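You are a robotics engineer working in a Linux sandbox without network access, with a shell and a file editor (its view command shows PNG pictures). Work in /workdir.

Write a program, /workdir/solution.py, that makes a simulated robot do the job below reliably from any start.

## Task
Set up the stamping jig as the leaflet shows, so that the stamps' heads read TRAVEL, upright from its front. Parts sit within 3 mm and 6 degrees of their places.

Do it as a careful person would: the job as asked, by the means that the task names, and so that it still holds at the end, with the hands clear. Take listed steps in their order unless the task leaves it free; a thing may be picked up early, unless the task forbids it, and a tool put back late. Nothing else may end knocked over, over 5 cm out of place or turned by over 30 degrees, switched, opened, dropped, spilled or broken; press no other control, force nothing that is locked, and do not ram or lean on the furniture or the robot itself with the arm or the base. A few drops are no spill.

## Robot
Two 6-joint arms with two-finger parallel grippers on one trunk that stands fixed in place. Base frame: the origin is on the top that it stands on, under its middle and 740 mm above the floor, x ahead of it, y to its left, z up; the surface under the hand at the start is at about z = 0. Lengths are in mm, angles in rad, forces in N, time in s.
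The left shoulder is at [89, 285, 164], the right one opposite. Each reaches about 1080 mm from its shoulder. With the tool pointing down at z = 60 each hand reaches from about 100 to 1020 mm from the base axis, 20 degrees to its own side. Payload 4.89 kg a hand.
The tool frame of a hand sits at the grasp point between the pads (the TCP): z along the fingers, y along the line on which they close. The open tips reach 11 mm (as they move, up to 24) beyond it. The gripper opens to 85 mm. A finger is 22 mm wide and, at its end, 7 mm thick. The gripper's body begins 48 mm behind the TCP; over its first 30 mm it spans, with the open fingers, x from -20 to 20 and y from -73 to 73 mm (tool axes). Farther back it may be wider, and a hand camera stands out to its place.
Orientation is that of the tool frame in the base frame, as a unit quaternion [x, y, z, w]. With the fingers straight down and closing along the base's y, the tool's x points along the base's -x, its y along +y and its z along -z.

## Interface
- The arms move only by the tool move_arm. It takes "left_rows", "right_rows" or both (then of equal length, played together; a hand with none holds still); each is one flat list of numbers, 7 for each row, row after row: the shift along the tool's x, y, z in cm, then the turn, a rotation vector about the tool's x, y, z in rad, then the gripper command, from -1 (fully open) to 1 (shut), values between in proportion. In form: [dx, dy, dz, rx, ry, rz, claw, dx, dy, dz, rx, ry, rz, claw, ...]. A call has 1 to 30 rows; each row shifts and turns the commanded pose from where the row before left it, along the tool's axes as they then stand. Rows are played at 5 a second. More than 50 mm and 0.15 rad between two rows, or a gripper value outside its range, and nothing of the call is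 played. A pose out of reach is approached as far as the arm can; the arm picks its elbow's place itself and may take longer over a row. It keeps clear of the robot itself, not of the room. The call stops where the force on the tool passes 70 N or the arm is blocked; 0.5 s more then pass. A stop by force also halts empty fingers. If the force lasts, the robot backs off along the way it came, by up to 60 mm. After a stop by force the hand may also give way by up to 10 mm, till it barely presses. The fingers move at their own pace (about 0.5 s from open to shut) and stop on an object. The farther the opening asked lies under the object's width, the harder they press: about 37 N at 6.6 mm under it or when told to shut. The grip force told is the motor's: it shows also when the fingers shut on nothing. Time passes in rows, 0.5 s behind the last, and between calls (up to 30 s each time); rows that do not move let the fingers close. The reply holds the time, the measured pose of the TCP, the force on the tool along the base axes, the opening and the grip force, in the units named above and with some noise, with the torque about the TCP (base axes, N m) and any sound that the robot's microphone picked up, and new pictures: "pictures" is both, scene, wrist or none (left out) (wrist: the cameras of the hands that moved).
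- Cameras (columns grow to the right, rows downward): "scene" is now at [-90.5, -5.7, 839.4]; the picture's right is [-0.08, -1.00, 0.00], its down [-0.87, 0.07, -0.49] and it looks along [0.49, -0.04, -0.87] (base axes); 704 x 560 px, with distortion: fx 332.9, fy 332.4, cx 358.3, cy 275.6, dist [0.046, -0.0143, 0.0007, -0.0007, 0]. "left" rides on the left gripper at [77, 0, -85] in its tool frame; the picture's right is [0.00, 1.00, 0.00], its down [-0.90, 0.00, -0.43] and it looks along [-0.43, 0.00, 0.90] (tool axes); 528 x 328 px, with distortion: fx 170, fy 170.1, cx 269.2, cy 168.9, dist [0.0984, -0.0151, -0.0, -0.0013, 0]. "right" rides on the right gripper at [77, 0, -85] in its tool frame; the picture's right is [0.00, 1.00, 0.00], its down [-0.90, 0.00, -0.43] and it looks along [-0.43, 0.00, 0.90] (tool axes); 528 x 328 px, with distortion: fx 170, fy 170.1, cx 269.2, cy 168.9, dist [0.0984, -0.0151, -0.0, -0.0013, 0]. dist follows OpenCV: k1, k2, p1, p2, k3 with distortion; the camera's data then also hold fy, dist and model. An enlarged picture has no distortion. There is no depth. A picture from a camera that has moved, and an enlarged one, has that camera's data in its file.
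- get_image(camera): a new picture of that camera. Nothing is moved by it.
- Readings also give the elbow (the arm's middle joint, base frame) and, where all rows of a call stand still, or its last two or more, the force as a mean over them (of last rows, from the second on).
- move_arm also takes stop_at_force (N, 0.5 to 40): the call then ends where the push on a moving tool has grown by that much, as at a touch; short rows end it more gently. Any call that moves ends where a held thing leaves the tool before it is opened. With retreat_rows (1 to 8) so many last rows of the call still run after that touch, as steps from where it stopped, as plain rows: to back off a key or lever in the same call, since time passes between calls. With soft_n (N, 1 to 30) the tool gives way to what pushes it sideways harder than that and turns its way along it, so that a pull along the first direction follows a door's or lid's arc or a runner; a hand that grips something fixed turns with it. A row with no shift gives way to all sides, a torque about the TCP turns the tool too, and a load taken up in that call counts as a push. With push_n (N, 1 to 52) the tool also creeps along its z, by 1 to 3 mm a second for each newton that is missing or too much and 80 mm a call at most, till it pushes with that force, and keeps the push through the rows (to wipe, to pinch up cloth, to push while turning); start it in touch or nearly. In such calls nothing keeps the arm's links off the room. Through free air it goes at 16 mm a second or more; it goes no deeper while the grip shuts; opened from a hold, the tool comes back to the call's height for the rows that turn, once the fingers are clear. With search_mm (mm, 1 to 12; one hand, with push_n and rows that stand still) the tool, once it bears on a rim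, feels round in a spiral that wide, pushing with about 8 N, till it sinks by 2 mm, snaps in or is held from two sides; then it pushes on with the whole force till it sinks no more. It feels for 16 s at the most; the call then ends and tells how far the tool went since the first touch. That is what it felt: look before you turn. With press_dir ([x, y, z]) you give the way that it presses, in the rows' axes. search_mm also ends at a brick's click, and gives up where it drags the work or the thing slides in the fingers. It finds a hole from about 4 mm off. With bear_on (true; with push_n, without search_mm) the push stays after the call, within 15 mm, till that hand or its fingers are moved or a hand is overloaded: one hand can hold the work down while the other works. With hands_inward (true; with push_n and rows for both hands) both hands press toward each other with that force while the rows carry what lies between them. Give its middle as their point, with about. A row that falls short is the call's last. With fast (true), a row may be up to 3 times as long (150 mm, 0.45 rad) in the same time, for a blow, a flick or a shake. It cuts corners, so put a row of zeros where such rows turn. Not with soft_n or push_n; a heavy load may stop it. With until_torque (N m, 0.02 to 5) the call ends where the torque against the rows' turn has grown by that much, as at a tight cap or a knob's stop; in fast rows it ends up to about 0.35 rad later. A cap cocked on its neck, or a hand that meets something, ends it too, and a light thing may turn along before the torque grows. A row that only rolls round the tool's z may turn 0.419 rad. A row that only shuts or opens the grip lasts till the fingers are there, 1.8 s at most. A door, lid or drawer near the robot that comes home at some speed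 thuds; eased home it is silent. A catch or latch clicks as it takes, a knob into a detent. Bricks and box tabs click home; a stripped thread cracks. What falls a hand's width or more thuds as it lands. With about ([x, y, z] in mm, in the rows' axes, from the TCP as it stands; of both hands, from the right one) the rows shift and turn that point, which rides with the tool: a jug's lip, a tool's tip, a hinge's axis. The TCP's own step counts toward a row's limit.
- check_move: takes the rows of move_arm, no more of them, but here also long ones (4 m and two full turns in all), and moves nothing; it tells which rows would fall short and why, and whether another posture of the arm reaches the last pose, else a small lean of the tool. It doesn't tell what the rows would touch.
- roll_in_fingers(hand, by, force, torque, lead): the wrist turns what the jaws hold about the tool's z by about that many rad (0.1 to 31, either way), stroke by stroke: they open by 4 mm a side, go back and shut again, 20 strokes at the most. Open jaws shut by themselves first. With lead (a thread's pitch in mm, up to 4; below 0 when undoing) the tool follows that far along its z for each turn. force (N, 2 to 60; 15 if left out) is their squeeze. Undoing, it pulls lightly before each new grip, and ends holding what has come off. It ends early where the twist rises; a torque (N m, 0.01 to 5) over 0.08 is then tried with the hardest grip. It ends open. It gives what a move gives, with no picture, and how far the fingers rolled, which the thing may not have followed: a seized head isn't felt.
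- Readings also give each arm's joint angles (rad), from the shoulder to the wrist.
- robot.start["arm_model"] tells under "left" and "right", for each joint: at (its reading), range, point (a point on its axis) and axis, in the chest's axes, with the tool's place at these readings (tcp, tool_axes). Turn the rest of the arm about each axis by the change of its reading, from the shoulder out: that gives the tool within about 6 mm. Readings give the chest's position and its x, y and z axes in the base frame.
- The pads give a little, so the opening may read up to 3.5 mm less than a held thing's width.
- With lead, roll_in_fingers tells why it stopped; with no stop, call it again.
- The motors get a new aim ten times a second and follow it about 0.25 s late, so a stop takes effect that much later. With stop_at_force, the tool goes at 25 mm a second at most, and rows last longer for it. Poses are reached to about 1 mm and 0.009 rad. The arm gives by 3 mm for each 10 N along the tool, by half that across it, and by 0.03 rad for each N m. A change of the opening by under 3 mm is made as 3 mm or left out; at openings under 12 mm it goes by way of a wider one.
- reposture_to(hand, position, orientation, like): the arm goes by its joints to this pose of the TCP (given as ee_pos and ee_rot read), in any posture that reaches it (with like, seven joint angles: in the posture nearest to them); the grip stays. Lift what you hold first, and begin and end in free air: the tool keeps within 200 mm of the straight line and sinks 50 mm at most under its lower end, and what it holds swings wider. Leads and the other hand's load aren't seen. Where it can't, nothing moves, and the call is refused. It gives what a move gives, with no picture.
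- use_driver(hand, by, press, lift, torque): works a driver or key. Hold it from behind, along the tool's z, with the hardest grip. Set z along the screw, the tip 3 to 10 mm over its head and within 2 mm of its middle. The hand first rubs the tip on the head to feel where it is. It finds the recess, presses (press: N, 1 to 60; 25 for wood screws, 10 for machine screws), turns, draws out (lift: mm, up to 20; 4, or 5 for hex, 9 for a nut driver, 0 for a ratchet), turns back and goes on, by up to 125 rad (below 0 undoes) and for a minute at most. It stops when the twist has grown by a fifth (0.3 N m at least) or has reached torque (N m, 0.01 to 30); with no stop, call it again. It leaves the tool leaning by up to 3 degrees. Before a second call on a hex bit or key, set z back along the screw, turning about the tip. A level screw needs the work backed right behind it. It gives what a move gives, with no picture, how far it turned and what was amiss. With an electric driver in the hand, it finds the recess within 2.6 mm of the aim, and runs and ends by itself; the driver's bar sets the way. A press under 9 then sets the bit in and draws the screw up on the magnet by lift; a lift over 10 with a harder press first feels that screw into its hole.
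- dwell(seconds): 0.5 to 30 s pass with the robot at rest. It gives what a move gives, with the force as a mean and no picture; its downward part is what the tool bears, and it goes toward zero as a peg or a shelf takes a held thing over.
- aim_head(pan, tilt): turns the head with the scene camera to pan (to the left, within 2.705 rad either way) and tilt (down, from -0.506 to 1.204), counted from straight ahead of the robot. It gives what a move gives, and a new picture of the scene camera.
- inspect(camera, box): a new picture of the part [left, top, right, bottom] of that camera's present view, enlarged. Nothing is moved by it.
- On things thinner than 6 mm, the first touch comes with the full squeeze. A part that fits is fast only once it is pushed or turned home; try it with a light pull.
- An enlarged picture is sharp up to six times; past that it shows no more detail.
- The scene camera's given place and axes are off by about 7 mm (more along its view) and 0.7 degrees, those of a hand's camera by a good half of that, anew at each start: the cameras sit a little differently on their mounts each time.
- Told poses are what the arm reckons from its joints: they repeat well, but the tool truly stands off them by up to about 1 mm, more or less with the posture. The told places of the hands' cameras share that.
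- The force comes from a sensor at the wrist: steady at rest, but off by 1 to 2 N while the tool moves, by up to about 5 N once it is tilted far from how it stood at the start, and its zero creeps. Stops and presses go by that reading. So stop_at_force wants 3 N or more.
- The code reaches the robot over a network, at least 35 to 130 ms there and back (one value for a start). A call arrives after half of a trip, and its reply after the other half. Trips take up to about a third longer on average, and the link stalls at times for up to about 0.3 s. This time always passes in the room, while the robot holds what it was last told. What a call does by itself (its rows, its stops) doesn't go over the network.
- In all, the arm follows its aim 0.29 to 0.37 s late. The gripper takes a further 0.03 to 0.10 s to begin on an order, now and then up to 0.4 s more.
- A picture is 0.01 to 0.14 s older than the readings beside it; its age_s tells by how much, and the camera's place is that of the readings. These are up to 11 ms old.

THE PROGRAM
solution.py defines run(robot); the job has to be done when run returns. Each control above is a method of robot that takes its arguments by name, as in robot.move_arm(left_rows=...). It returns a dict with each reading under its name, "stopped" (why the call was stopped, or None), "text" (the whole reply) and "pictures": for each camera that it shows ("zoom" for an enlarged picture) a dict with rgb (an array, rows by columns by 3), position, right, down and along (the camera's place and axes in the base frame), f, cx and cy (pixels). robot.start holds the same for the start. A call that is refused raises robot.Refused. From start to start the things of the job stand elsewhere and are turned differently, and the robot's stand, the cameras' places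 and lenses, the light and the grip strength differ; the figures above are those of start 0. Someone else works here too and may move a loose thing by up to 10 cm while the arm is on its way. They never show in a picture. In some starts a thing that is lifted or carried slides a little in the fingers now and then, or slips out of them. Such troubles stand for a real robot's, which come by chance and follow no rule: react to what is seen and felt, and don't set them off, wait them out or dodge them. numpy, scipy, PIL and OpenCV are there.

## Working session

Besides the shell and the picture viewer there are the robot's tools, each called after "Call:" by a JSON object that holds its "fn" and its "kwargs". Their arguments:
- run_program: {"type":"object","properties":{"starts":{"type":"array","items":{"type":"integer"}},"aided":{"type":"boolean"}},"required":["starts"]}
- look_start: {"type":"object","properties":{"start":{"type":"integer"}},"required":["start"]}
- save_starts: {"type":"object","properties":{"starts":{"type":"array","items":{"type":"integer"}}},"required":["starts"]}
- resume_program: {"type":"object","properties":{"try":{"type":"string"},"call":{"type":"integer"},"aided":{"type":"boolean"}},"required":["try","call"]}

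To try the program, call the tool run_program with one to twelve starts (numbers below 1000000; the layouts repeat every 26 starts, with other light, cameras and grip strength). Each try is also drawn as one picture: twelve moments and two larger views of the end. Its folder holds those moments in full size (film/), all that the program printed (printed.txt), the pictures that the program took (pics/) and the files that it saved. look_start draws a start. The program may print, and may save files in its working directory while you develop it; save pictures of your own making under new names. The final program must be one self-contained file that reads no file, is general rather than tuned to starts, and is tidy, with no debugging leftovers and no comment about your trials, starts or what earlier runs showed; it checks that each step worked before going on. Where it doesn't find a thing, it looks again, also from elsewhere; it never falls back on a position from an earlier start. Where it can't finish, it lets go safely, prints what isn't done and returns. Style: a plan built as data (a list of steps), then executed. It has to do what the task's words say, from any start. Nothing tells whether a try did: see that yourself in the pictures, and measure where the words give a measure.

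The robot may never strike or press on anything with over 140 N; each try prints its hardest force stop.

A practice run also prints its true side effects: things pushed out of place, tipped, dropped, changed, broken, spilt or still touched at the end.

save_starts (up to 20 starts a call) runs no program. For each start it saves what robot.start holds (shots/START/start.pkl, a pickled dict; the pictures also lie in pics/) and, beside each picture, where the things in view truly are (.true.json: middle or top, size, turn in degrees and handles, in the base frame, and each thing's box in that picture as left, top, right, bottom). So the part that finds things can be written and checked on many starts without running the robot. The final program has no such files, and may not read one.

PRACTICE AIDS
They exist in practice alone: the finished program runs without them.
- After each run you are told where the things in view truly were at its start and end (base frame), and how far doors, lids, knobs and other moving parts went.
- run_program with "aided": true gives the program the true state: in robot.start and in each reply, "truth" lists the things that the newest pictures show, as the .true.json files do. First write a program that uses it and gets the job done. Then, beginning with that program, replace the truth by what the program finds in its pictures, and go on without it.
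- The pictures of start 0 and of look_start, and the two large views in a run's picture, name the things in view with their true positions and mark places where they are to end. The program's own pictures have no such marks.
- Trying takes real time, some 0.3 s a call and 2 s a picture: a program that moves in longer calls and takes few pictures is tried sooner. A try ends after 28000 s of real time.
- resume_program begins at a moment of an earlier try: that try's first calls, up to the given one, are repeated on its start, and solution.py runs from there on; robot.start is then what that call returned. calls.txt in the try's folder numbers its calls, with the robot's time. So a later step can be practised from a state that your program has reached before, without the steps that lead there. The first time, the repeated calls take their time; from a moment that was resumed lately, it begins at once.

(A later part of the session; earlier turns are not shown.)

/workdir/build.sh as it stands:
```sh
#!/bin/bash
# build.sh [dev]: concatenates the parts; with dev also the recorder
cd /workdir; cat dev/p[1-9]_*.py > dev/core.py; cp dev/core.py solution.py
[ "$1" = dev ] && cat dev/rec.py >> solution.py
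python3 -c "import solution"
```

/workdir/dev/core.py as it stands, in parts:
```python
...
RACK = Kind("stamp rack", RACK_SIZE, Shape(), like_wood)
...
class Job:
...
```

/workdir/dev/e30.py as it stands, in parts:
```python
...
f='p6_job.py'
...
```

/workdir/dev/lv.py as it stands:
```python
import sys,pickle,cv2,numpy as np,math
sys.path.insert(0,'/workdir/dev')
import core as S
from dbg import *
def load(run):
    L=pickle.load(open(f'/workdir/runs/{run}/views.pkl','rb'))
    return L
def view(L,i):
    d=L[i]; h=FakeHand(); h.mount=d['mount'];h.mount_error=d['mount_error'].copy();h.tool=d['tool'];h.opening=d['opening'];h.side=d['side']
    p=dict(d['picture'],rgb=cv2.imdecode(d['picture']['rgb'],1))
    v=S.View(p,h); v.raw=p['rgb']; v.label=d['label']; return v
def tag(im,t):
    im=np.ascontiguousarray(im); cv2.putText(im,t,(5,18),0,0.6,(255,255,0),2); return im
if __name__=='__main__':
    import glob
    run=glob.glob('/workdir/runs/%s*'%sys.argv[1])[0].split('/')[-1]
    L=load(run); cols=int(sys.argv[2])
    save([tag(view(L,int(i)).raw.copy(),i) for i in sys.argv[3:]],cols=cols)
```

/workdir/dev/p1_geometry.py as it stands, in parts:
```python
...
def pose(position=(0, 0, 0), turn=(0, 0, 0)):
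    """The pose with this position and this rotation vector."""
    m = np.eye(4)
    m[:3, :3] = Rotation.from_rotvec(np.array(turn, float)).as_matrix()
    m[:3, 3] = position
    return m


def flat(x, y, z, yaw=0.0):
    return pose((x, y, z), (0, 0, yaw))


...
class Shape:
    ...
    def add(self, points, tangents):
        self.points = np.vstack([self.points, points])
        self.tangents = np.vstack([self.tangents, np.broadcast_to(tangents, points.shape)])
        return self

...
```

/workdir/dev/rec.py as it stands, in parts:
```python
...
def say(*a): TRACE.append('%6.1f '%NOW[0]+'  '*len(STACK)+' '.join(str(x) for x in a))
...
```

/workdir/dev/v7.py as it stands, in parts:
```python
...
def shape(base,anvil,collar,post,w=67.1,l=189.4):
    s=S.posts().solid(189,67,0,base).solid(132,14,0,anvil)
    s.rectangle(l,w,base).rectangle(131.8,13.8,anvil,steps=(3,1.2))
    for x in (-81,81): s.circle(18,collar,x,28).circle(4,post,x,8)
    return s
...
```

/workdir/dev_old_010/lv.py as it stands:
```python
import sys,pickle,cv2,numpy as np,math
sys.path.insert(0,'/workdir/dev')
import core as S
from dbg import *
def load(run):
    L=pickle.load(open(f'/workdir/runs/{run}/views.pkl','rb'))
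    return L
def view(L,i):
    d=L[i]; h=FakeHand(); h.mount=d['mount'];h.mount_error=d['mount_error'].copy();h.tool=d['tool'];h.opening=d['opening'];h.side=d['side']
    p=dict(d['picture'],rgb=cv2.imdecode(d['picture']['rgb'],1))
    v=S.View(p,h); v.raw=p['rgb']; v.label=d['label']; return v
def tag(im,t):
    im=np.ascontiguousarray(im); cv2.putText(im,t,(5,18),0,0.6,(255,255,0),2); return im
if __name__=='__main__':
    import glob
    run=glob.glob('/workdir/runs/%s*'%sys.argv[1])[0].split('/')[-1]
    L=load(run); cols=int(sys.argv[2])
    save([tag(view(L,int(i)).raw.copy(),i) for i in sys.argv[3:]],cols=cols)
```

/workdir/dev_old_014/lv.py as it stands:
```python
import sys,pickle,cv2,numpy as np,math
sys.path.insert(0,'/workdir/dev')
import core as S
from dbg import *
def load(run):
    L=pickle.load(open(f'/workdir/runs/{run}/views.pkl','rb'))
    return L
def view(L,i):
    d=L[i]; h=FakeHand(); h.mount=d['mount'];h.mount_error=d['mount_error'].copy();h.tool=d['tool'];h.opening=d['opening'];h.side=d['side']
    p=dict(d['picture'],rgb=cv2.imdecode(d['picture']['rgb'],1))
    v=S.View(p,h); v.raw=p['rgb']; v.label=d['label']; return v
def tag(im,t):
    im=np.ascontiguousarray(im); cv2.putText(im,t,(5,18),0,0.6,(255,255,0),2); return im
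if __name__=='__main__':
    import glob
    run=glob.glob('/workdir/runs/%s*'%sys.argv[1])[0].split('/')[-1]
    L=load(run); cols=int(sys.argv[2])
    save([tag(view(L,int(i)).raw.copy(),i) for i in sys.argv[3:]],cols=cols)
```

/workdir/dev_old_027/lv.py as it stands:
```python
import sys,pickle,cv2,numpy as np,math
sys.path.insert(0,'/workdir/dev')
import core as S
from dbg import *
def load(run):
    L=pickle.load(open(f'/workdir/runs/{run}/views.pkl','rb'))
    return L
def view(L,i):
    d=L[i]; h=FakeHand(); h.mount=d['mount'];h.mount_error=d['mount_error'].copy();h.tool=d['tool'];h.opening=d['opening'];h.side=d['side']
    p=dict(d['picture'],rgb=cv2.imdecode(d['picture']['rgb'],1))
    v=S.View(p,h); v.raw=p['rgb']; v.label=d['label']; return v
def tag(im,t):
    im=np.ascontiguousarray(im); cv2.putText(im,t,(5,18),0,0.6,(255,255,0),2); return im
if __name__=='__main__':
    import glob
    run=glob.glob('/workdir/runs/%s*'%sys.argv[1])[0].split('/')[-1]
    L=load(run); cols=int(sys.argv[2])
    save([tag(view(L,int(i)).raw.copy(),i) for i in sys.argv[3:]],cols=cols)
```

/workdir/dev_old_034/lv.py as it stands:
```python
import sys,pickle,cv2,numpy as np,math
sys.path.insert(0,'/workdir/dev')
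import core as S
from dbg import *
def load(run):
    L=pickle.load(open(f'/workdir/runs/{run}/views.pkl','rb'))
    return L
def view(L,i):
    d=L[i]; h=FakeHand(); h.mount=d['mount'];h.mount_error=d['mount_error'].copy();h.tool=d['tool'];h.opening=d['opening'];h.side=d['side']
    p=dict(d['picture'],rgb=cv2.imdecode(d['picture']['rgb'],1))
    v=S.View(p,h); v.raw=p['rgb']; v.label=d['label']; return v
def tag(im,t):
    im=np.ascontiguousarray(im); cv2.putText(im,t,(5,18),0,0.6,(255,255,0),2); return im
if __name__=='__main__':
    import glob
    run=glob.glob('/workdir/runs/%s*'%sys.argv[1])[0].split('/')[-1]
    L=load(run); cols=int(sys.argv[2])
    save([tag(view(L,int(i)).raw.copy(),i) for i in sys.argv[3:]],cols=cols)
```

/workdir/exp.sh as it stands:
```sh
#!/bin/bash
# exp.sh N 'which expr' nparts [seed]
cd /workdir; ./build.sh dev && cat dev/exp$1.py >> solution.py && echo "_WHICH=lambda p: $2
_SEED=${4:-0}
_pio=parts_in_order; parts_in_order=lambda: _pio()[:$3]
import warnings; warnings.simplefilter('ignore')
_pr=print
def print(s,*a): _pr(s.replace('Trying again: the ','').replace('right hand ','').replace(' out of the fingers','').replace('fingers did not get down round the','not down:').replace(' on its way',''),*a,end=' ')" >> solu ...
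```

```bash
cd /workdir; for r in 025_start8 026_start13 026_start21; do echo == $r; cat runs/$r/printed.txt | cut -c1-200 | head -8; done; grep -B12 -A6 "measure_jig  *-> False" runs/026_start21/trace.txt | cut -c1-160; grep -B7 -A3 "! pick.*no longer" runs/026_start13/trace.txt | cut -c1-160 | head -30; ls runs/026_start21
```

```text
== 025_start8
Trying again: EXP drop.
Trying again: the fingers did not get down round the brass tag.
Trying again: the brass tag came to -4 mm over its seat.
Trying again: the brass tag came to -3 mm over its seat.
Trying again: EXP drop.
Trying again: the stamp guide is no longer where it was seen.
The jig is set up and reads TRAVEL.
== 026_start13
Trying again: the right hand did not get there (stopped in row 17 (right hand): the held thing left the tool).
Trying again: the right hand did not get there (out of reach).
Trying again: the right hand did not get there (out of reach).
Trying again: the stamp R is no longer where it was seen.
Trying again: the right hand did not get there (out of reach).
Trying again: the stamp R is no longer where it was seen.
Trying again: the right hand did not get there (out of reach).
Trying again: the right hand did not get there (stopped in row 7 (right hand): the held thing left the tool).
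== 026_start21
Trying again: the brass tag came to 6 mm over its seat.
Trying again: the brass tag came to 6 mm over its seat.
The jig is set up and reads TRAVEL.
  87.4     > look_again (brass tag20.0[291.9 -222.3 19.0 | 96.7 0.8 -0.9](v39, v40))
  87.4       refine ((v39, v40, v41, v42)) -> Fit[291.7 -223.5 20.3 | 96.9 -0.2 0.3] s=0.86 n=440 
  87.4       refine ((v41, v42)) -> Fit[291.7 -223.5 20.3 | 96.9 -0.2 0.3] s=0.99 n=214 
  87.4     look_again  -> brass tag20.0[291.7 -223.5 20.3 | 96.9 -0.2 0.3](v39, v40, v41, v42) 
  91.7     line_up () -> None [ 0.   0.1 -0.6 -4.9 -2.3  0.4]
  94.4     sink (18.00, 2.00, 6) -> False [292.0 -223.4 40.5 | -83.1 0.3 -0.1] F=[-0.1  0.3  0.1]
  95.7     set_opening (0) -> None 19.9
  96.7   > put (brass tag)
 102.1       refine ((v43, v44)) -> Fit[279.8 31.4 84.8 | 165.6 0.2 -0.1] s=0.96 n=144 
 102.1     measure_grip () -> None [-0.1 0.4 -20.5 | -178.7 0.4 -0.0]
 102.1     > measure_jig ()
 102.1       refine ((v45, v46)) -> Fit[292.3 67.4 0.0 | -15.7 0.0 0.0] s=0.59 n=216 
 102.1     measure_jig  -> False 
 102.1     > find_jig_again ()
 102.1       > locate ((jig), [291.7 66.5 0.0 | -15.9 -0.0 0.0])
 105.3         sight (v47, jig, 190) -> ([278.4 69.3 0.0 | 162.0 0.0 0.0]) 
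 105.3         settle_on ((v48, v49), jig) -> Fit[286.5 69.0 0.0 | 164.3 0.0 -0.0] s=0.62 n=253 
 105.3       locate  -> jig68.0[286.5 69.0 0.0 | 164.3 0.0 -0.0](v48, v49) 
 108.7       refine ((v50, v51)) -> Fit[275.0 34.6 84.9 | 164.5 0.1 -0.1] s=0.96 n=144 
 108.7     measure_grip () -> None [-0.1 0.4 -20.5 | -178.6 0.4 -0.1]
 108.7     > measure_jig ()
 108.7       refine ((v52, v53)) -> Fit[287.5 68.9 0.0 | -15.7 0.0 0.0] s=0.55 n=213 
 108.7     measure_jig  -> False 
 108.7     > find_jig_again ()
 108.7       > locate ((jig), [286.5 69.0 0.0 | -15.7 -0.0 0.0])
 111.9         sight (v54, jig, 190) -> ([274.2 69.9 0.0 | 162.0 0.0 0.0]) 
 111.9         settle_on ((v55, v56), jig) -> Fit[287.9 68.8 0.0 | 164.3 -0.0 -0.0] s=0.59 n=244 
 116.0         sight (v57, jig, 290) -> ([296.2 63.6 0.0 | 165.0 0.0 0.0], [479.0 195.0 0.0 | 90.0 0.0 0.0], [205.4 93.5 0.0 | 159.0 0.0 0.0]) 
 116.0         settle_on ((v58, v59), jig) -> Fit[296.3 65.2 0.0 | 164.2 0.0 -0.0] s=0.87 n=341 
--
 234.8   choose_grasp  ->  
 234.8   > pick (stamp T, stamp12.0[341.9 194.8 4.0 | -88.1 -0.0 -0.0](), )
 241.9     set_opening (23.00) -> None 22.8
 244.8     refine ((v93)) -> Fit[341.6 192.5 4.0 | -88.5 -0.1 -0.0] s=1.00 n=44 
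 246.9     line_up () -> None [-0.3  0.3  0.5 -0.3 -1.4  2.2]
 249.2     sink (30.24, 4.00, 6) -> False [341.9 188.3 77.0 | -88.6 0.0 -0.1] F=[0.  0.2 0.1]
 250.5     set_opening (0) -> None 12.0
 252.0   > put (stamp T)
 256.8       refine ((v94)) -> Fit[242.3 26.9 107.3 | -15.7 1.0 -0.6] s=0.94 n=101 
 256.8     measure_grip () -> None [-5.4 0.1 -73.0 | 0.2 1.0 -0.2]
 256.8     > measure_jig ()
 256.8       refine ((v95, v96)) -> Fit[296.9 63.4 0.0 | -16.0 0.0 0.0] s=0.41 n=286 
 256.8     measure_jig  -> False 
 256.8     > find_jig_again ()
 256.8       > locate ((jig), [299.0 64.3 0.0 | -15.8 0.0 0.0])
 260.0         sight (v97, jig, 190) -> ([287.7 68.8 0.0 | 165.0 0.0 0.0]) 
 260.0         settle_on ((v98, v99), jig) -> Fit[297.2 66.1 0.0 | 164.1 0.0 -0.0] s=0.80 n=312 
 260.0       locate  -> jig28.0[297.2 66.1 0.0 | 164.1 0.0 -0.0](v98, v99) 
 263.4       refine ((v100)) -> Fit[242.0 29.3 107.3 | -15.8 0.2 0.0] s=0.92 n=102 
 473.5     settle_on ((v140), stamp) -> Fit[131.6 158.5 -8.2 | -91.2 -8.3 -0.5] s=0.95 n=143 
 473.5   locate  -> stamp12.0[131.6 158.5 -8.2 | -91.2 -8.3 -0.5](v140) 
 473.5   > pick (stamp R, stamp12.0[131.6 158.5 -8.2 | -91.2 -8.3 -0.5](v140), )
 478.9     set_opening (23.14) -> None 23.2
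 485.9     > look_again (stamp12.0[131.6 158.5 -8.2 | -91.2 -8.3 -0.5](v140))
 485.9       refine ((v140, v141)) -> Fit[131.3 158.8 -4.1 | -92.5 -9.9 3.2] s=0.52 n=277 
 485.9       refine ((v141)) -> Fit[131.2 158.8 -4.1 | -92.4 -9.9 3.2] s=0.43 n=138 
 485.9   ! pick the stamp R is no longer where it was seen
 485.9   > back_off (stamp R)
 491.3     set_opening (56.00) -> None 56.0
 491.3   > find (stamp R)
--
 623.7     settle_on ((v169), stamp) -> Fit[133.0 157.8 -7.8 | -91.6 -8.4 6.1] s=0.87 n=151 
 623.7   locate  -> stamp12.0[133.0 157.8 -7.8 | -91.6 -8.4 6.1](v169) 
 623.7   > pick (stamp R, stamp12.0[133.0 157.8 -7.8 | -91.6 -8.4 6.1](v169), )
 629.1     set_opening (24.75) -> None 25.2
 636.0     > look_again (stamp12.0[133.0 157.8 -7.8 | -91.6 -8.4 6.1](v169))
 636.0       refine ((v169, v170)) -> Fit[132.2 159.0 -2.1 | -91.6 -6.7 8.1] s=0.55 n=274 
 636.0       refine ((v170)) -> Fit[132.1 158.9 -2.1 | -91.2 -6.7 8.0] s=0.46 n=146 
 636.0   ! pick the stamp R is no longer where it was seen
 636.0   > back_off (stamp R)
 641.5     set_opening (56.00) -> None 56.0
 641.5   > find (stamp R)
calls.txt
film
film.png
pics
printed.txt
solution.py
trace.txt
views.pkl
```

```bash
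cd /workdir; cat > dev/exp11.py <<'E'

# practice only: the belief about a thing is shifted, as if the thing had been moved
_take=Job.take; _put=Job.put; _done=set(); _rng=[None]
def _jump(job,centre):
    if _rng[0] is None: _rng[0]=np.random.default_rng(int(abs(job.hand.lens['f'])*1000+job.jig[0,3])+_SEED)
    r=_rng[0]; d=r.choice([4,8,17,34,60,100]); a=r.uniform(0,6.28); yaw=r.choice([0,0.1,0.3,0.5])*r.choice([-1,1])
    m=flat(*centre[:2],0)@flat(d*math.cos(a),d*math.sin(a),0,yaw)@flat(*-centre[:2],0)
    return m,'%d/%.1f'%(d,yaw)
def _take2(job,part,found):
    if ('t',part.name) not in _done and _WHICH(part):
        _done.add(('t',part.name))
        if part.letter:
            m,s=_jump(job,job.last_seen[RACK.name][:3,3])
            for k in job.last_seen:
                if k[:-1]=='stamp ' or k==RACK.name: job.last_seen[k]=m@job.last_seen[k]
        else:
            m,s=_jump(job,found.pose[:3,3]); job.last_seen[part.name]=m@found.pose
        found.pose=m@found.pose; print('<%s %s>'%(part.name[-3:],s)); say('EXP part',s)
    _take(job,part,found)
def _put2(job,part):
    if ('p',part.name) not in _done and _WHICH(part):
        _done.add(('p',part.name)); m,s=_jump(job,job.jig[:3,3]); job.jig=m@job.jig; print('<jig %s>'%s); say('EXP jig',s)
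    _put(job,part)
Job.take=_take2; Job.put=_put2
E
./exp.sh 11 'True' 8
```

```text
(no output)
```

Call:
{"fn": "run_program", "kwargs": {"starts": [0,1,3,7,15,19], "aided": true}}

```text
start 0: the program ran to its end; ended at 663 s after 732 calls; force stops 0; side effects: none; picture: runs/046_start0/film.png
truly, at the start (base frame, mm): stamping jig middle [241.0, -8.0, 31.0], turned 140.0 degrees; long brass tag middle [225.0, -240.0, 20.0], turned -101.0 degrees; stamp guide middle [297.0, -254.0, 20.0], turned -101.0 degrees; letter e stamp middle [230.0, 257.0, 39.0], turned -90.0 degrees; letter a stamp middle [230.0, 181.0, 39.0], turned 0.0 degrees; letter l stamp middle [290.0, 257.0, 39.0], turned -90.0 degrees; letter r stamp middle [290.0, 219.0, 39.0], turned -180.0 degrees; letter v stamp middle [290.0, 181.0, 39.0], turned -90.0 degrees; letter t stamp middle [290.0, 143.0, 39.0], turned -90.0 degrees; stamping jig leaflet middle [484.0, -27.0, 133.0], turned -91.0 degrees; copper wire spool middle [575.0, 575.0, 24.0], turned 90.0 degrees; brass wire spool middle [560.0, 660.0, 24.0], turned 90.0 degrees; letter k stamp middle [230.0, 219.0, 39.0], turned -90.0 degrees; stamp rack middle [260.0, 200.0, 14.0], turned -90.0 degrees; duster middle [218.0, 499.0, 23.0], its own corners [[254.0, 523.0, 1.0], [197.0, 582.0, 1.0], [240.0, 588.0, 28.0], [169.0, 419.0, 1.0]], 18% lying open; jig parts board middle [262.0, -247.0, 10.0], turned -101.0 degrees
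truly, at the end (base frame, mm): stamping jig middle [241.0, -8.0, 31.0], turned 140.0 degrees; long brass tag middle [241.0, -8.0, 26.0], turned -40.0 degrees; stamp guide middle [241.0, -8.0, 44.0], turned -40.0 degrees; letter e stamp middle [221.0, 9.0, 62.0], turned 140.0 degrees; letter a stamp middle [247.0, -13.0, 62.0], turned 140.0 degrees; letter l stamp middle [208.0, 19.0, 62.0], turned 140.0 degrees; letter r stamp middle [260.0, -24.0, 62.0], turned 140.0 degrees; letter v stamp middle [234.0, -2.0, 62.0], turned 140.0 degrees; letter t stamp middle [273.0, -35.0, 62.0], turned 140.0 degrees; jig parts board middle [262.0, -247.0, 10.0], turned -101.0 degrees; stamping jig leaflet middle [484.0, -27.0, 133.0], turned -91.0 degrees; stamping block middle [550.0, -520.0, 15.0], turned -82.0 degrees
<tag 34/0.3> brass tag is no longer where it was seen. <jig 17/-0.3> <ide 100/0.3> stamp guide is no longer where it was seen. <jig 8/-0.1> <p T 8/-0.1> stamp T is no longer where it was seen. <jig 60/0.1> <p R 34/0.3> stamp R is no longer where it was seen. <jig 8/-0.0> <p A 100/0.1> stamp A is no longer where it was seen. <jig 8/0.0> <p V 4/0.3> stamp V is no longer where it was seen. <jig 60/-0.5> <p E 60/-0.5> stamp E is no longer where it was seen. <jig 100/0.1> <p L 4/0.1> <jig 60/0.0> The jig is set up and reads TRAVEL.

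start 1: the program ran to its end; ended at 704 s after 666 calls; force stops 0; side effects: none; picture: runs/046_start1/film.png
truly, at the start (base frame, mm): stamping jig middle [375.0, 110.0, 31.0], turned -35.0 degrees; long brass tag middle [325.0, -175.0, 20.0], turned -89.0 degrees; stamp guide middle [419.0, -241.0, 20.0], turned -108.0 degrees; letter e stamp middle [330.0, 357.0, 39.0], turned -90.0 degrees; letter a stamp middle [330.0, 281.0, 39.0], turned 0.0 degrees; letter l stamp middle [390.0, 357.0, 39.0], turned -90.0 degrees; letter r stamp middle [390.0, 319.0, 39.0], turned -180.0 degrees; letter v stamp middle [390.0, 281.0, 39.0], turned -90.0 degrees; letter t stamp middle [390.0, 243.0, 39.0], turned -90.0 degrees; stamping jig leaflet middle [591.0, 121.0, 133.0], turned -89.0 degrees; duster middle [318.0, 599.0, 23.0], its own corners [[354.0, 623.0, 1.0], [297.0, 682.0, 1.0], [340.0, 688.0, 28.0], [269.0, 519.0, 1.0]], 18% lying open; letter k stamp middle [330.0, 319.0, 39.0], turned -90.0 degrees; jig parts board middle [363.0, -174.0, 10.0], turned -89.0 degrees; stamp rack middle [360.0, 300.0, 14.0], turned -90.0 degrees; letter f stamp middle [330.0, 243.0, 39.0], turned -90.0 degrees; copper wire spool middle [675.0, 675.0, 24.0], turned 90.0 degrees
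truly, at the end (base frame, mm): stamping jig middle [375.0, 110.0, 31.0], turned -35.0 degrees; long brass tag middle [376.0, 110.0, 26.0], turned -35.0 degrees; stamp guide middle [375.0, 109.0, 44.0], turned -35.0 degrees; letter e stamp middle [330.0, 357.0, 39.0], turned -90.0 degrees; letter a stamp middle [330.0, 281.0, 39.0], turned 0.0 degrees; letter l stamp middle [390.0, 357.0, 39.0], turned -90.0 degrees; letter r stamp middle [85.0, -1.0, 6.0], turned 138.0 degrees; letter v stamp middle [390.0, 281.0, 39.0], turned -90.0 degrees; letter t stamp middle [340.0, 134.0, 62.0], turned -35.0 degrees; jig parts board middle [363.0, -174.0, 10.0], turned -89.0 degrees; stamping block middle [650.0, -420.0, 15.0], turned -82.0 degrees
<tag 8/0.3> brass tag is no longer where it was seen. <jig 8/-0.5> <ide 17/0.3> stamp guide is no longer where it was seen. <jig 60/-0.1> <p T 17/-0.1> stamp T is no longer where it was seen. <jig 4/-0.5> <p R 8/0.5> stamp R is no longer where it was seen. <jig 4/0.0> stamp R came to 28 mm over its seat. stamp R came to 28 mm over its seat. stamp R came to 28 mm over its seat. stamp R came to 29 mm over its seat. stamp R came to 31 mm over its seat. stamp R came to 31 mm over its seat. stamp R does not sit in its place. stamp R came to 27 mm over its seat. stamp R came to 27 mm over its seat. stamp R came to 27 mm over its seat. stamp R came to 27 mm over its seat. stamp R came to 27 mm over its seat. stamp R came to 27 mm over its seat. stamp R came to 27 mm over its seat. stamp R came to 27 mm over its seat. stamp R came to 27 mm over its seat. Stopped: the stamp R came to 27 mm over its seat. Not done: put the stamp R in place; put the stamp A in place; put the stamp V in place; put the stamp E in place; put the stamp L in place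; check that the heads read TRAVEL; take the hands clear.

start 3: the program ran to its end; ended at 760 s after 841 calls; force stops 0; side effects: none; picture: runs/046_start3/film.png
truly, at the start (base frame, mm): stamping jig middle [310.0, -20.0, 31.0], turned -90.0 degrees; long brass tag middle [273.0, -271.0, 20.0], turned -88.0 degrees; stamp guide middle [362.0, -240.0, 20.0], turned 124.0 degrees; letter e stamp middle [280.0, 257.0, 39.0], turned -90.0 degrees; letter a stamp middle [280.0, 181.0, 39.0], turned 0.0 degrees; letter l stamp middle [340.0, 257.0, 39.0], turned -90.0 degrees; letter r stamp middle [340.0, 219.0, 39.0], turned -180.0 degrees; letter v stamp middle [340.0, 181.0, 39.0], turned -90.0 degrees; letter t stamp middle [340.0, 143.0, 39.0], turned -90.0 degrees; stamping jig leaflet middle [570.0, -19.0, 133.0], turned -89.0 degrees; copper wire spool middle [625.0, 575.0, 24.0], turned 90.0 degrees; jig parts board middle [311.0, -269.0, 10.0], turned -88.0 degrees; brass wire spool middle [610.0, 660.0, 24.0], turned 90.0 degrees; stamping block middle [600.0, -520.0, 15.0], turned -82.0 degrees; letter k stamp middle [280.0, 219.0, 39.0], turned -90.0 degrees; stamp rack middle [310.0, 200.0, 14.0], turned -90.0 degrees
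truly, at the end (base frame, mm): stamping jig middle [310.0, -20.0, 31.0], turned -90.0 degrees; long brass tag middle [310.0, -20.0, 26.0], turned -90.0 degrees; stamp guide middle [310.0, -20.0, 44.0], turned -90.0 degrees; letter e stamp middle [159.0, -19.0, 35.0], turned -45.0 degrees; letter a stamp middle [310.0, -11.0, 62.0], turned -90.0 degrees; letter l stamp middle [340.0, 257.0, 39.0], turned -90.0 degrees; letter r stamp middle [310.0, 6.0, 62.0], turned -90.0 degrees; letter v stamp middle [310.0, -45.0, 62.0], turned -90.0 degrees; letter t stamp middle [310.0, 23.0, 62.0], turned -90.0 degrees; jig parts board middle [311.0, -269.0, 10.0], turned -88.0 degrees; stamping jig leaflet middle [570.0, -19.0, 133.0], turned -89.0 degrees
<tag 17/0.5> brass tag is no longer where it was seen. <jig 34/0.0> <ide 34/0.5> stamp guide is no longer where it was seen. <jig 100/0.3> <p T 34/-0.0> stamp T is no longer where it was seen. <jig 8/-0.0> <p R 34/-0.0> stamp R is no longer where it was seen. <jig 100/0.1> <p A 17/0.1> stamp A is no longer where it was seen. <jig 17/0.5> <p V 100/0.1> stamp V is no longer where it was seen. <jig 100/-0.3> jig does not stay in place. <p E 60/0.5> stamp E is no longer where it was seen. <jig 100/0.0> met something. met something. met something. met something. met something. met something. met something. met something. met something. met something. met something. met something. met something. met something. met something. met something. Stopped: the met something. Not done: put the stamp E in place; put the stamp L in place; check that the heads read TRAVEL; take the hands clear.

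start 7: the program ran to its end; ended at 312 s after 313 calls; force stops 0; side effects: none; picture: runs/046_start7/film.png
truly, at the start (base frame, mm): stamping jig middle [310.0, 130.0, 31.0], turned -90.0 degrees; long brass tag middle [273.0, -116.0, 20.0], turned -90.0 degrees; stamp guide middle [347.0, -116.0, 20.0], turned -90.0 degrees; letter e stamp middle [280.0, 407.0, 39.0], turned -90.0 degrees; letter a stamp middle [280.0, 331.0, 39.0], turned 0.0 degrees; letter l stamp middle [340.0, 407.0, 39.0], turned -90.0 degrees; letter r stamp middle [340.0, 369.0, 39.0], turned -180.0 degrees; letter v stamp middle [340.0, 331.0, 39.0], turned -90.0 degrees; letter t stamp middle [340.0, 293.0, 39.0], turned -90.0 degrees; stamping jig leaflet middle [527.0, 84.0, 133.0], turned -96.0 degrees; letter k stamp middle [280.0, 369.0, 39.0], turned -90.0 degrees; stamp rack middle [310.0, 350.0, 14.0], turned -90.0 degrees; letter f stamp middle [280.0, 293.0, 39.0], turned -90.0 degrees; jig parts board middle [311.0, -116.0, 10.0], turned -90.0 degrees; duster middle [268.0, 649.0, 23.0], its own corners [[304.0, 673.0, 1.0], [247.0, 732.0, 1.0], [290.0, 738.0, 28.0], [219.0, 569.0, 1.0]], 18% lying open
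truly, at the end (base frame, mm): stamping jig middle [310.0, 130.0, 31.0], turned -90.0 degrees; long brass tag middle [310.0, 130.0, 26.0], turned -90.0 degrees; stamp guide middle [310.0, 130.0, 44.0], turned -90.0 degrees; letter e stamp middle [280.0, 407.0, 39.0], turned -90.0 degrees; letter a stamp middle [280.0, 331.0, 39.0], turned 0.0 degrees; letter l stamp middle [340.0, 407.0, 39.0], turned -90.0 degrees; letter r stamp middle [340.0, 369.0, 39.0], turned -180.0 degrees; letter v stamp middle [340.0, 331.0, 39.0], turned -90.0 degrees; letter t stamp middle [159.0, -140.0, 35.0], turned -45.0 degrees; jig parts board middle [311.0, -116.0, 10.0], turned -90.0 degrees; stamping block middle [600.0, -370.0, 15.0], turned -82.0 degrees; rawhide mallet middle [507.0, -552.0, 19.0], turned -78.0 degrees
<tag 8/-0.3> brass tag is no longer where it was seen. <jig 4/-0.0> <ide 34/0.1> stamp guide is no longer where it was seen. <jig 100/0.1> <p T 60/-0.0> stamp T is no longer where it was seen. <jig 100/-0.3> cannot reach the place. cannot reach the place. cannot reach the place. cannot reach the place. cannot reach the place. cannot reach the place. cannot reach the place. cannot reach the place. cannot reach the place. cannot reach the place. cannot reach the place. cannot reach the place. cannot reach the place. cannot reach the place. cannot reach the place. cannot reach the place. Stopped: the cannot reach the place. Not done: put the stamp T in place; put the stamp R in place; put the stamp A in place; put the stamp V in place; put the stamp E in place; put the stamp L in place; check that the heads read TRAVEL; take the hands clear.

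start 15: the program ran to its end; ended at 718 s after 693 calls; force stops 0; side effects: none; picture: runs/046_start15/film.png
truly, at the start (base frame, mm): stamping jig middle [367.0, 26.0, 31.0], turned 177.0 degrees; long brass tag middle [335.0, -152.0, 20.0], turned -95.0 degrees; stamp guide middle [409.0, -159.0, 20.0], turned -95.0 degrees; letter e stamp middle [330.0, 359.0, 39.0], turned -92.0 degrees; letter a stamp middle [327.0, 283.0, 39.0], turned -2.0 degrees; letter l stamp middle [390.0, 357.0, 39.0], turned -92.0 degrees; letter r stamp middle [389.0, 319.0, 39.0], turned 178.0 degrees; letter v stamp middle [387.0, 281.0, 39.0], turned -92.0 degrees; letter t stamp middle [386.0, 243.0, 39.0], turned -92.0 degrees; stamping jig leaflet middle [595.0, -44.0, 133.0], turned -92.0 degrees; copper wire spool middle [675.0, 675.0, 24.0], turned 90.0 degrees; brass wire spool middle [660.0, 760.0, 24.0], turned 90.0 degrees; duster middle [318.0, 599.0, 23.0], its own corners [[354.0, 623.0, 1.0], [297.0, 682.0, 1.0], [340.0, 688.0, 28.0], [269.0, 519.0, 1.0]], 18% lying open; jig parts board middle [373.0, -155.0, 10.0], turned -95.0 degrees; letter k stamp middle [329.0, 321.0, 39.0], turned -92.0 degrees; stamp rack middle [358.0, 301.0, 14.0], turned -92.0 degrees
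truly, at the end (base frame, mm): stamping jig middle [367.0, 26.0, 31.0], turned 177.0 degrees; long brass tag middle [367.0, 26.0, 26.0], turned -4.0 degrees; stamp guide middle [367.0, 25.0, 44.0], turned 177.0 degrees; letter e stamp middle [342.0, 27.0, 62.0], turned 177.0 degrees; letter a stamp middle [376.0, 25.0, 62.0], turned 177.0 degrees; letter l stamp middle [325.0, 28.0, 62.0], turned 176.0 degrees; letter r stamp middle [393.0, 24.0, 62.0], turned 177.0 degrees; letter v stamp middle [358.0, 26.0, 62.0], turned 177.0 degrees; letter t stamp middle [410.0, 23.0, 62.0], turned 177.0 degrees; jig parts board middle [373.0, -155.0, 10.0], turned -95.0 degrees; stamping jig leaflet middle [595.0, -44.0, 133.0], turned -92.0 degrees; stamping block middle [650.0, -420.0, 15.0], turned -82.0 degrees
<tag 34/0.3> brass tag is no longer where it was seen. <jig 34/0.0> <ide 60/-0.1> stamp guide is no longer where it was seen. <jig 100/0.3> <p T 34/0.1> stamp T is no longer where it was seen. <jig 8/0.1> <p R 8/-0.1> stamp R is no longer where it was seen. <jig 60/0.5> <p A 100/0.1> stamp A is no longer where it was seen. <jig 17/-0.5> <p V 60/-0.3> stamp V is no longer where it was seen. <jig 17/-0.5> <p E 8/-0.5> stamp E is no longer where it was seen. <jig 4/0.5> <p L 17/-0.5> stamp L is no longer where it was seen. <jig 17/0.5> The jig is set up and reads TRAVEL.

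start 19: the program ran to its end; ended at 713 s after 674 calls; force stops 0; side effects: none; picture: runs/046_start19/film.png
truly, at the start (base frame, mm): stamping jig middle [365.0, 149.0, 31.0], turned -143.0 degrees; long brass tag middle [341.0, -90.0, 20.0], turned -98.0 degrees; stamp guide middle [414.0, -100.0, 20.0], turned -98.0 degrees; letter e stamp middle [330.0, 407.0, 39.0], turned -90.0 degrees; letter a stamp middle [330.0, 331.0, 39.0], turned 0.0 degrees; letter l stamp middle [390.0, 407.0, 39.0], turned -90.0 degrees; letter r stamp middle [390.0, 369.0, 39.0], turned -180.0 degrees; letter v stamp middle [390.0, 331.0, 39.0], turned -90.0 degrees; letter t stamp middle [390.0, 293.0, 39.0], turned -90.0 degrees; stamping jig leaflet middle [616.0, 98.0, 133.0], turned -86.0 degrees; jig parts board middle [378.0, -95.0, 10.0], turned -98.0 degrees; duster middle [318.0, 649.0, 23.0], its own corners [[354.0, 673.0, 1.0], [297.0, 732.0, 1.0], [340.0, 738.0, 28.0], [269.0, 569.0, 1.0]], 18% lying open; letter k stamp middle [330.0, 369.0, 39.0], turned -90.0 degrees; copper wire spool middle [675.0, 725.0, 24.0], turned 90.0 degrees; stamp rack middle [360.0, 350.0, 14.0], turned -90.0 degrees; letter f stamp middle [330.0, 293.0, 39.0], turned -90.0 degrees
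truly, at the end (base frame, mm): stamping jig middle [365.0, 149.0, 31.0], turned -143.0 degrees; long brass tag middle [365.0, 149.0, 26.0], turned -143.0 degrees; stamp guide middle [365.0, 148.0, 44.0], turned -143.0 degrees; letter e stamp middle [330.0, 407.0, 39.0], turned -90.0 degrees; letter a stamp middle [329.0, 331.0, 39.0], turned 0.0 degrees; letter l stamp middle [390.0, 407.0, 39.0], turned -90.0 degrees; letter r stamp middle [135.0, 158.0, 35.0], turned -44.0 degrees; letter v stamp middle [389.0, 331.0, 39.0], turned -90.0 degrees; letter t stamp middle [399.0, 174.0, 62.0], turned -143.0 degrees; jig parts board middle [378.0, -95.0, 10.0], turned -98.0 degrees; stamping block middle [650.0, -370.0, 15.0], turned -82.0 degrees
<tag 34/0.1> brass tag is no longer where it was seen. <jig 34/0.0> <ide 34/0.3> stamp guide is no longer where it was seen. <jig 34/0.1> <p T 60/0.1> stamp T is no longer where it was seen. <jig 17/-0.1> <p R 60/-0.3> stamp R is out of reach. <jig 4/0.5> stamp R came to 14 mm over its seat. stamp R came to 14 mm over its seat. stamp R came to 14 mm over its seat. stamp R came to 14 mm over its seat. stamp R came to 14 mm over its seat. stamp R came to 14 mm over its seat. stamp R came to 14 mm over its seat. stamp R came to 14 mm over its seat. stamp R came to 14 mm over its seat. stamp R came to 14 mm over its seat. stamp R came to 14 mm over its seat. stamp R came to 14 mm over its seat. stamp R came to 14 mm over its seat. stamp R came to 14 mm over its seat. stamp R came to 14 mm over its seat. stamp R came to 14 mm over its seat. Stopped: the stamp R came to 14 mm over its seat. Not done: put the stamp R in place; put the stamp A in place; put the stamp V in place; put the stamp E in place; put the stamp L in place; check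 that the heads read TRAVEL; take the hands clear.
```

```bash
cd /workdir; f(){ awk -v n=$2 '/EXP jig/{c++} c==n' runs/046_start$1/trace.txt | grep -v "set_opening\|line_up\|STOPPED\|> locate\|> measure_jig\|> find_jig\|measure_grip\|> put\|> back" | grep -v "refine ((v[0-9]*)) " | head -$3 | sed 's/  */ /g' | cut -c1-150; }; echo ==1; f 1 4 8; echo ==3; f 3 6 42; echo ==19; f 19 4 22
```

```text
==1
 342.3 EXP jig 4/0.0
 349.1 refine ((v116, v117)) -> Fit[378.7 106.0 -0.0 | -35.5 -0.0 0.0] s=0.74 n=286 
 349.1 measure_jig -> True 
 357.2 sink (7.61, 1.00, 7) -> True [359.7 118.9 128.7 | 144.6 0.3 -0.3] F=[-0.1 0.3 0.2]
 357.2 ! put the stamp R came to 28 mm over its seat
 363.1 refine ((v119, v120)) -> Fit[378.6 106.4 -0.0 | -35.5 -0.0 0.0] s=0.74 n=286 
 363.1 measure_jig -> True 
 373.5 sink (7.84, 1.00, 7) -> True [359.4 119.6 128.9 | 144.6 0.7 -0.1] F=[-0.4 0.7 0.2]
==3
 475.9 EXP jig 100/-0.3
 479.7 refine ((v165, v166)) -> Fit[359.2 66.0 0.0 | -106.9 0.0 0.0] s=0.06 n=209 
 479.7 measure_jig -> False 
 482.5 settle_on ((v167, v168), jig) -> Fit[356.7 69.7 -0.0 | -111.3 0.0 -0.0] s=0.12 n=220 
 482.5 sight (v169, jig, 190) -> ([308.7 19.8 0.0 | 90.0 0.0 0.0]) 
 482.5 settle_on ((v170, v171), jig) -> Fit[309.1 -17.7 0.0 | 90.1 -0.0 -0.0] s=0.73 n=214 
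 486.9 settle_on ((v172, v173), jig) -> Fit[309.2 -20.0 -0.0 | 90.1 0.0 -0.0] s=0.76 n=176 
 486.9 sight (v174, jig, 190) -> ([309.1 -41.7 0.0 | 90.0 0.0 0.0]) 
 486.9 settle_on ((v175, v176), jig) -> Fit[309.2 -71.3 0.0 | 90.1 -0.0 -0.0] s=0.78 n=245 
 490.9 settle_on ((v177, v178), jig) -> Fit[309.4 -70.9 0.0 | 90.0 -0.0 -0.0] s=0.66 n=170 
 490.9 sight (v179, jig, 190) -> ([309.2 -95.3 0.0 | 90.0 0.0 0.0]) 
 490.9 settle_on ((v180, v181), jig) -> Fit[309.5 -70.9 0.0 | 90.0 -0.0 -0.0] s=0.62 n=155 
 490.9 locate -> jig28.0[309.4 -70.9 0.0 | 90.0 -0.0 -0.0](v177, v178) 
 494.6 refine ((v183, v184)) -> Fit[309.6 -69.3 0.0 | -89.8 0.0 0.0] s=0.39 n=212 
 494.6 measure_jig -> False 
 497.4 settle_on ((v185, v186), jig) -> Fit[309.5 -37.2 0.0 | -90.0 -0.0 0.0] s=0.64 n=222 
 497.4 sight (v187, jig, 190) -> ([309.4 -94.9 0.0 | 90.0 0.0 0.0]) 
 497.4 settle_on ((v188, v189), jig) -> Fit[309.5 -58.1 -0.0 | 90.0 0.0 -0.0] s=0.66 n=140 
 497.4 locate -> jig28.0[309.5 -58.1 -0.0 | 90.0 0.0 -0.0](v188, v189) 
 501.2 refine ((v191, v192)) -> Fit[309.6 -59.6 0.0 | -89.8 -0.0 0.0] s=0.47 n=209 
 501.2 measure_jig -> False 
 504.0 settle_on ((v193, v194), jig) -> Fit[309.5 -37.0 0.0 | -89.8 -0.0 0.0] s=0.68 n=234 
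 504.0 sight (v195, jig, 190) -> ([309.5 -82.1 0.0 | 90.0 0.0 0.0]) 
 504.0 settle_on ((v196, v197), jig) -> Fit[309.5 -70.9 0.0 | 90.0 -0.0 -0.0] s=0.67 n=169 
 504.0 locate -> jig28.0[309.5 -37.0 0.0 | -89.8 -0.0 0.0](v193, v194) 
 504.0 ! put the jig does not stay in place
 509.8 refine ((v199, v200)) -> Fit[309.6 -37.0 0.0 | -89.8 -0.0 0.0] s=0.72 n=211 
 509.8 measure_jig -> True 
 520.2 sink (8.37, 1.00, 7) -> False [310.6 -49.4 124.9 | 90.5 -0.4 0.6] F=[0.3 0.2 0.1]
 523.2 sink (20.57, 2.00, 9) -> False [310.6 -49.4 104.4 | 90.5 -0.4 0.6] F=[ 0.4 0. -0.1]
 525.2 sink (11.07, 1.00, 6) -> True [310.7 -49.2 100.8 | 90.5 -0.4 0.6] F=[ 0. -0.5 1.2]
 525.2 > let_go ()
 530.4 > is_seated (stamp V)
 530.4 read_stamps (v201, 12, 12) -> {V:[309.2 -45.1 27.0 | -89.9 -0.0 0.0]} 
 530.4 is_seated -> True 
 530.4 > install (stamp E)
 530.4 > find (stamp E)
 530.4 find -> stamp12.0[358.3 200.5 4.0 | -84.6 -0.0 0.0]() 
 530.4 EXP part 60/0.5
 530.4 > choose_grasp (stamp E, stamp12.0[334.3 149.7 4.0 | -55.9 -0.0 0.0](), None)
 530.4 choose_grasp -> 
 530.4 > pick (stamp E, stamp12.0[334.3 149.7 4.0 | -55.9 -0.0 0.0](), )
==19
 330.9 EXP jig 4/0.5
 335.4 refine ((v109, v110)) -> Fit[366.7 151.5 -0.0 | -115.1 0.0 0.0] s=0.17 n=283 
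 335.4 measure_jig -> False 
 338.3 settle_on ((v111, v112), jig) -> Fit[362.2 149.9 0.0 | -117.9 0.0 0.0] s=0.21 n=297 
 338.3 sight (v113, jig, 190) -> ([365.0 146.5 0.0 | 36.0 0.0 0.0]) 
 338.3 settle_on ((v114, v115), jig) -> Fit[364.9 147.9 0.0 | 36.9 -0.0 -0.0] s=0.90 n=319 
 342.4 settle_on ((v116, v117), jig) -> Fit[365.0 147.7 -0.0 | 36.9 -0.0 -0.0] s=0.88 n=285 
 342.4 locate -> jig28.0[365.0 147.7 -0.0 | 36.9 -0.0 -0.0](v116, v117) 
 345.4 refine ((v119, v120)) -> Fit[364.8 147.8 -0.0 | -143.0 0.0 0.0] s=0.96 n=301 
 345.4 measure_jig -> True 
 353.7 sink (7.90, 1.00, 7) -> False [372.0 151.9 136.0 | 36.9 -4.8 0.4] F=[-1.5 -0.1 -0.4]
 356.0 sink (19.60, 2.00, 9) -> True [371.4 152.1 127.4 | 36.9 -4.9 0.4] F=[-1.1 -0.3 0.7]
 357.5 sink (22.03, 1.00, 6) -> True [371.5 152.1 127.4 | 36.9 -4.9 0.4] F=[-1. 0.2 0.8]
 357.5 ! put the stamp R came to 14 mm over its seat
 363.3 refine ((v122, v123)) -> Fit[364.7 147.5 -0.0 | -143.0 0.0 0.0] s=0.94 n=310 
 363.3 measure_jig -> True 
 371.7 sink (8.44, 1.00, 7) -> False [372.1 152.0 136.7 | 37.3 -5.2 0.4] F=[-1.2 0. -0.3]
 374.1 sink (20.34, 2.00, 9) -> True [371.7 152.4 127.5 | 37.4 -5.1 0.4] F=[-0.6 -0.1 0.7]
 375.7 sink (22.11, 1.00, 6) -> True [371.7 152.4 127.5 | 37.4 -5.1 0.4] F=[-0.7 -0.2 0.5]
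 375.7 ! put the stamp R came to 14 mm over its seat
 381.4 refine ((v125, v126)) -> Fit[364.8 147.7 -0.0 | -143.1 0.0 0.0] s=0.96 n=302 
 381.4 measure_jig -> True 
```

```bash
cd /workdir; awk '$1>=300 && $1<=364' runs/046_start19/trace.txt | grep "refine ((v[0-9]*)) \|measure_grip\|> pick\|sink" | sed 's/  */ /g' | cut -c1-150; python3 dev/lv.py 046_start19 3 108 118 121; cp /tmp/a.png /tmp/b.png; python3 dev/lv.py 046_start3 4 165 166 170 171 172 173 175 176 185 186 199 200; python3 -c "
import cv2,numpy as np;a=cv2.imread('/tmp/a.png');b=cv2.imread('/tmp/b.png');f=lambda a:cv2.resize(a,None,fx=1500/a.shape[1],fy=1500/a.shape[1],interpolation=cv2.INTER_AREA);cv2.imwrite('/tmp/a.png',np.vstack([f(b),f(a)]))"
```

```text
 313.1 > pick (stamp R, stamp12.0[389.6 368.8 4.0 | 179.0 0.0 0.0](), )
 321.6 refine ((v107)) -> Fit[389.9 369.1 3.8 | 179.3 -0.1 -0.0] s=1.00 n=44 
 328.1 sink (30.24, 4.00, 6) -> False [385.6 369.7 77.6 | -0.5 -0.1 -0.0] F=[-0.8 -0.3 0.3]
 335.4 refine ((v108)) -> Fit[331.9 195.7 107.7 | -114.3 -0.3 -0.9] s=0.77 n=110 
 335.4 refine ((v108)) -> Fit[335.2 200.7 94.1 | -114.1 -4.8 0.4] s=0.85 n=123 
 335.4 refine ((v108)) -> Fit[335.0 200.5 94.6 | -114.1 -4.6 0.4] s=0.85 n=122 
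 335.4 refine ((v108)) -> Fit[331.8 195.5 108.2 | -114.3 -0.1 -0.9] s=0.80 n=110 
 335.4 refine ((v108)) -> Fit[325.2 178.9 111.0 | -114.2 -13.2 -0.3] s=0.51 n=100 
 335.4 refine ((v108)) -> Fit[338.8 208.7 112.0 | -114.2 12.9 -0.2] s=0.48 n=104 
 335.4 measure_grip () -> None [9.8 0.1 -87.6 | 180.0 -4.8 0.5]
 345.4 refine ((v118)) -> Fit[355.3 202.4 108.9 | -143.2 -0.2 0.0] s=0.77 n=122 
 345.4 refine ((v118)) -> Fit[355.4 202.4 108.8 | -143.2 -0.2 0.0] s=0.77 n=122 
 345.4 refine ((v118)) -> Fit[355.7 202.6 108.2 | -143.1 -0.5 -0.0] s=0.76 n=124 
 345.4 refine ((v118)) -> Fit[359.6 205.1 106.6 | -143.1 1.8 0.1] s=0.72 n=125 
 345.4 refine ((v118)) -> Fit[346.3 196.2 109.2 | -143.0 -9.0 -0.1] s=0.54 n=125 
 345.4 refine ((v118)) -> Fit[363.0 207.4 115.6 | -143.1 11.0 0.8] s=0.70 n=117 
 345.4 measure_grip () -> None [9.6 0.2 -87.6 | 179.9 -5.0 0.4]
 353.7 sink (7.90, 1.00, 7) -> False [372.0 151.9 136.0 | 36.9 -4.8 0.4] F=[-1.5 -0.1 -0.4]
 356.0 sink (19.60, 2.00, 9) -> True [371.4 152.1 127.4 | 36.9 -4.9 0.4] F=[-1.1 -0.3 0.7]
 357.5 sink (22.03, 1.00, 6) -> True [371.5 152.1 127.4 | 36.9 -4.9 0.4] F=[-1. 0.2 0.8]
 363.3 refine ((v121)) -> Fit[354.5 203.4 108.6 | -142.8 0.1 -0.5] s=0.78 n=121 
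 363.3 refine ((v121)) -> Fit[354.6 203.5 108.5 | -142.8 0.1 -0.5] s=0.78 n=121 
 363.3 refine ((v121)) -> Fit[354.9 203.7 107.8 | -142.8 -0.2 -0.6] s=0.76 n=123 
 363.3 refine ((v121)) -> Fit[358.9 206.4 105.9 | -142.8 2.0 -0.4] s=0.72 n=127 
 363.3 refine ((v121)) -> Fit[344.7 196.6 109.4 | -142.6 -9.0 -0.6] s=0.55 n=125 
 363.3 refine ((v121)) -> Fit[365.3 210.7 114.0 | -142.8 13.0 0.2] s=0.69 n=120 
 363.3 measure_grip () -> None [9.6 0.3 -87.6 | 179.8 -5.0 0.3]
```

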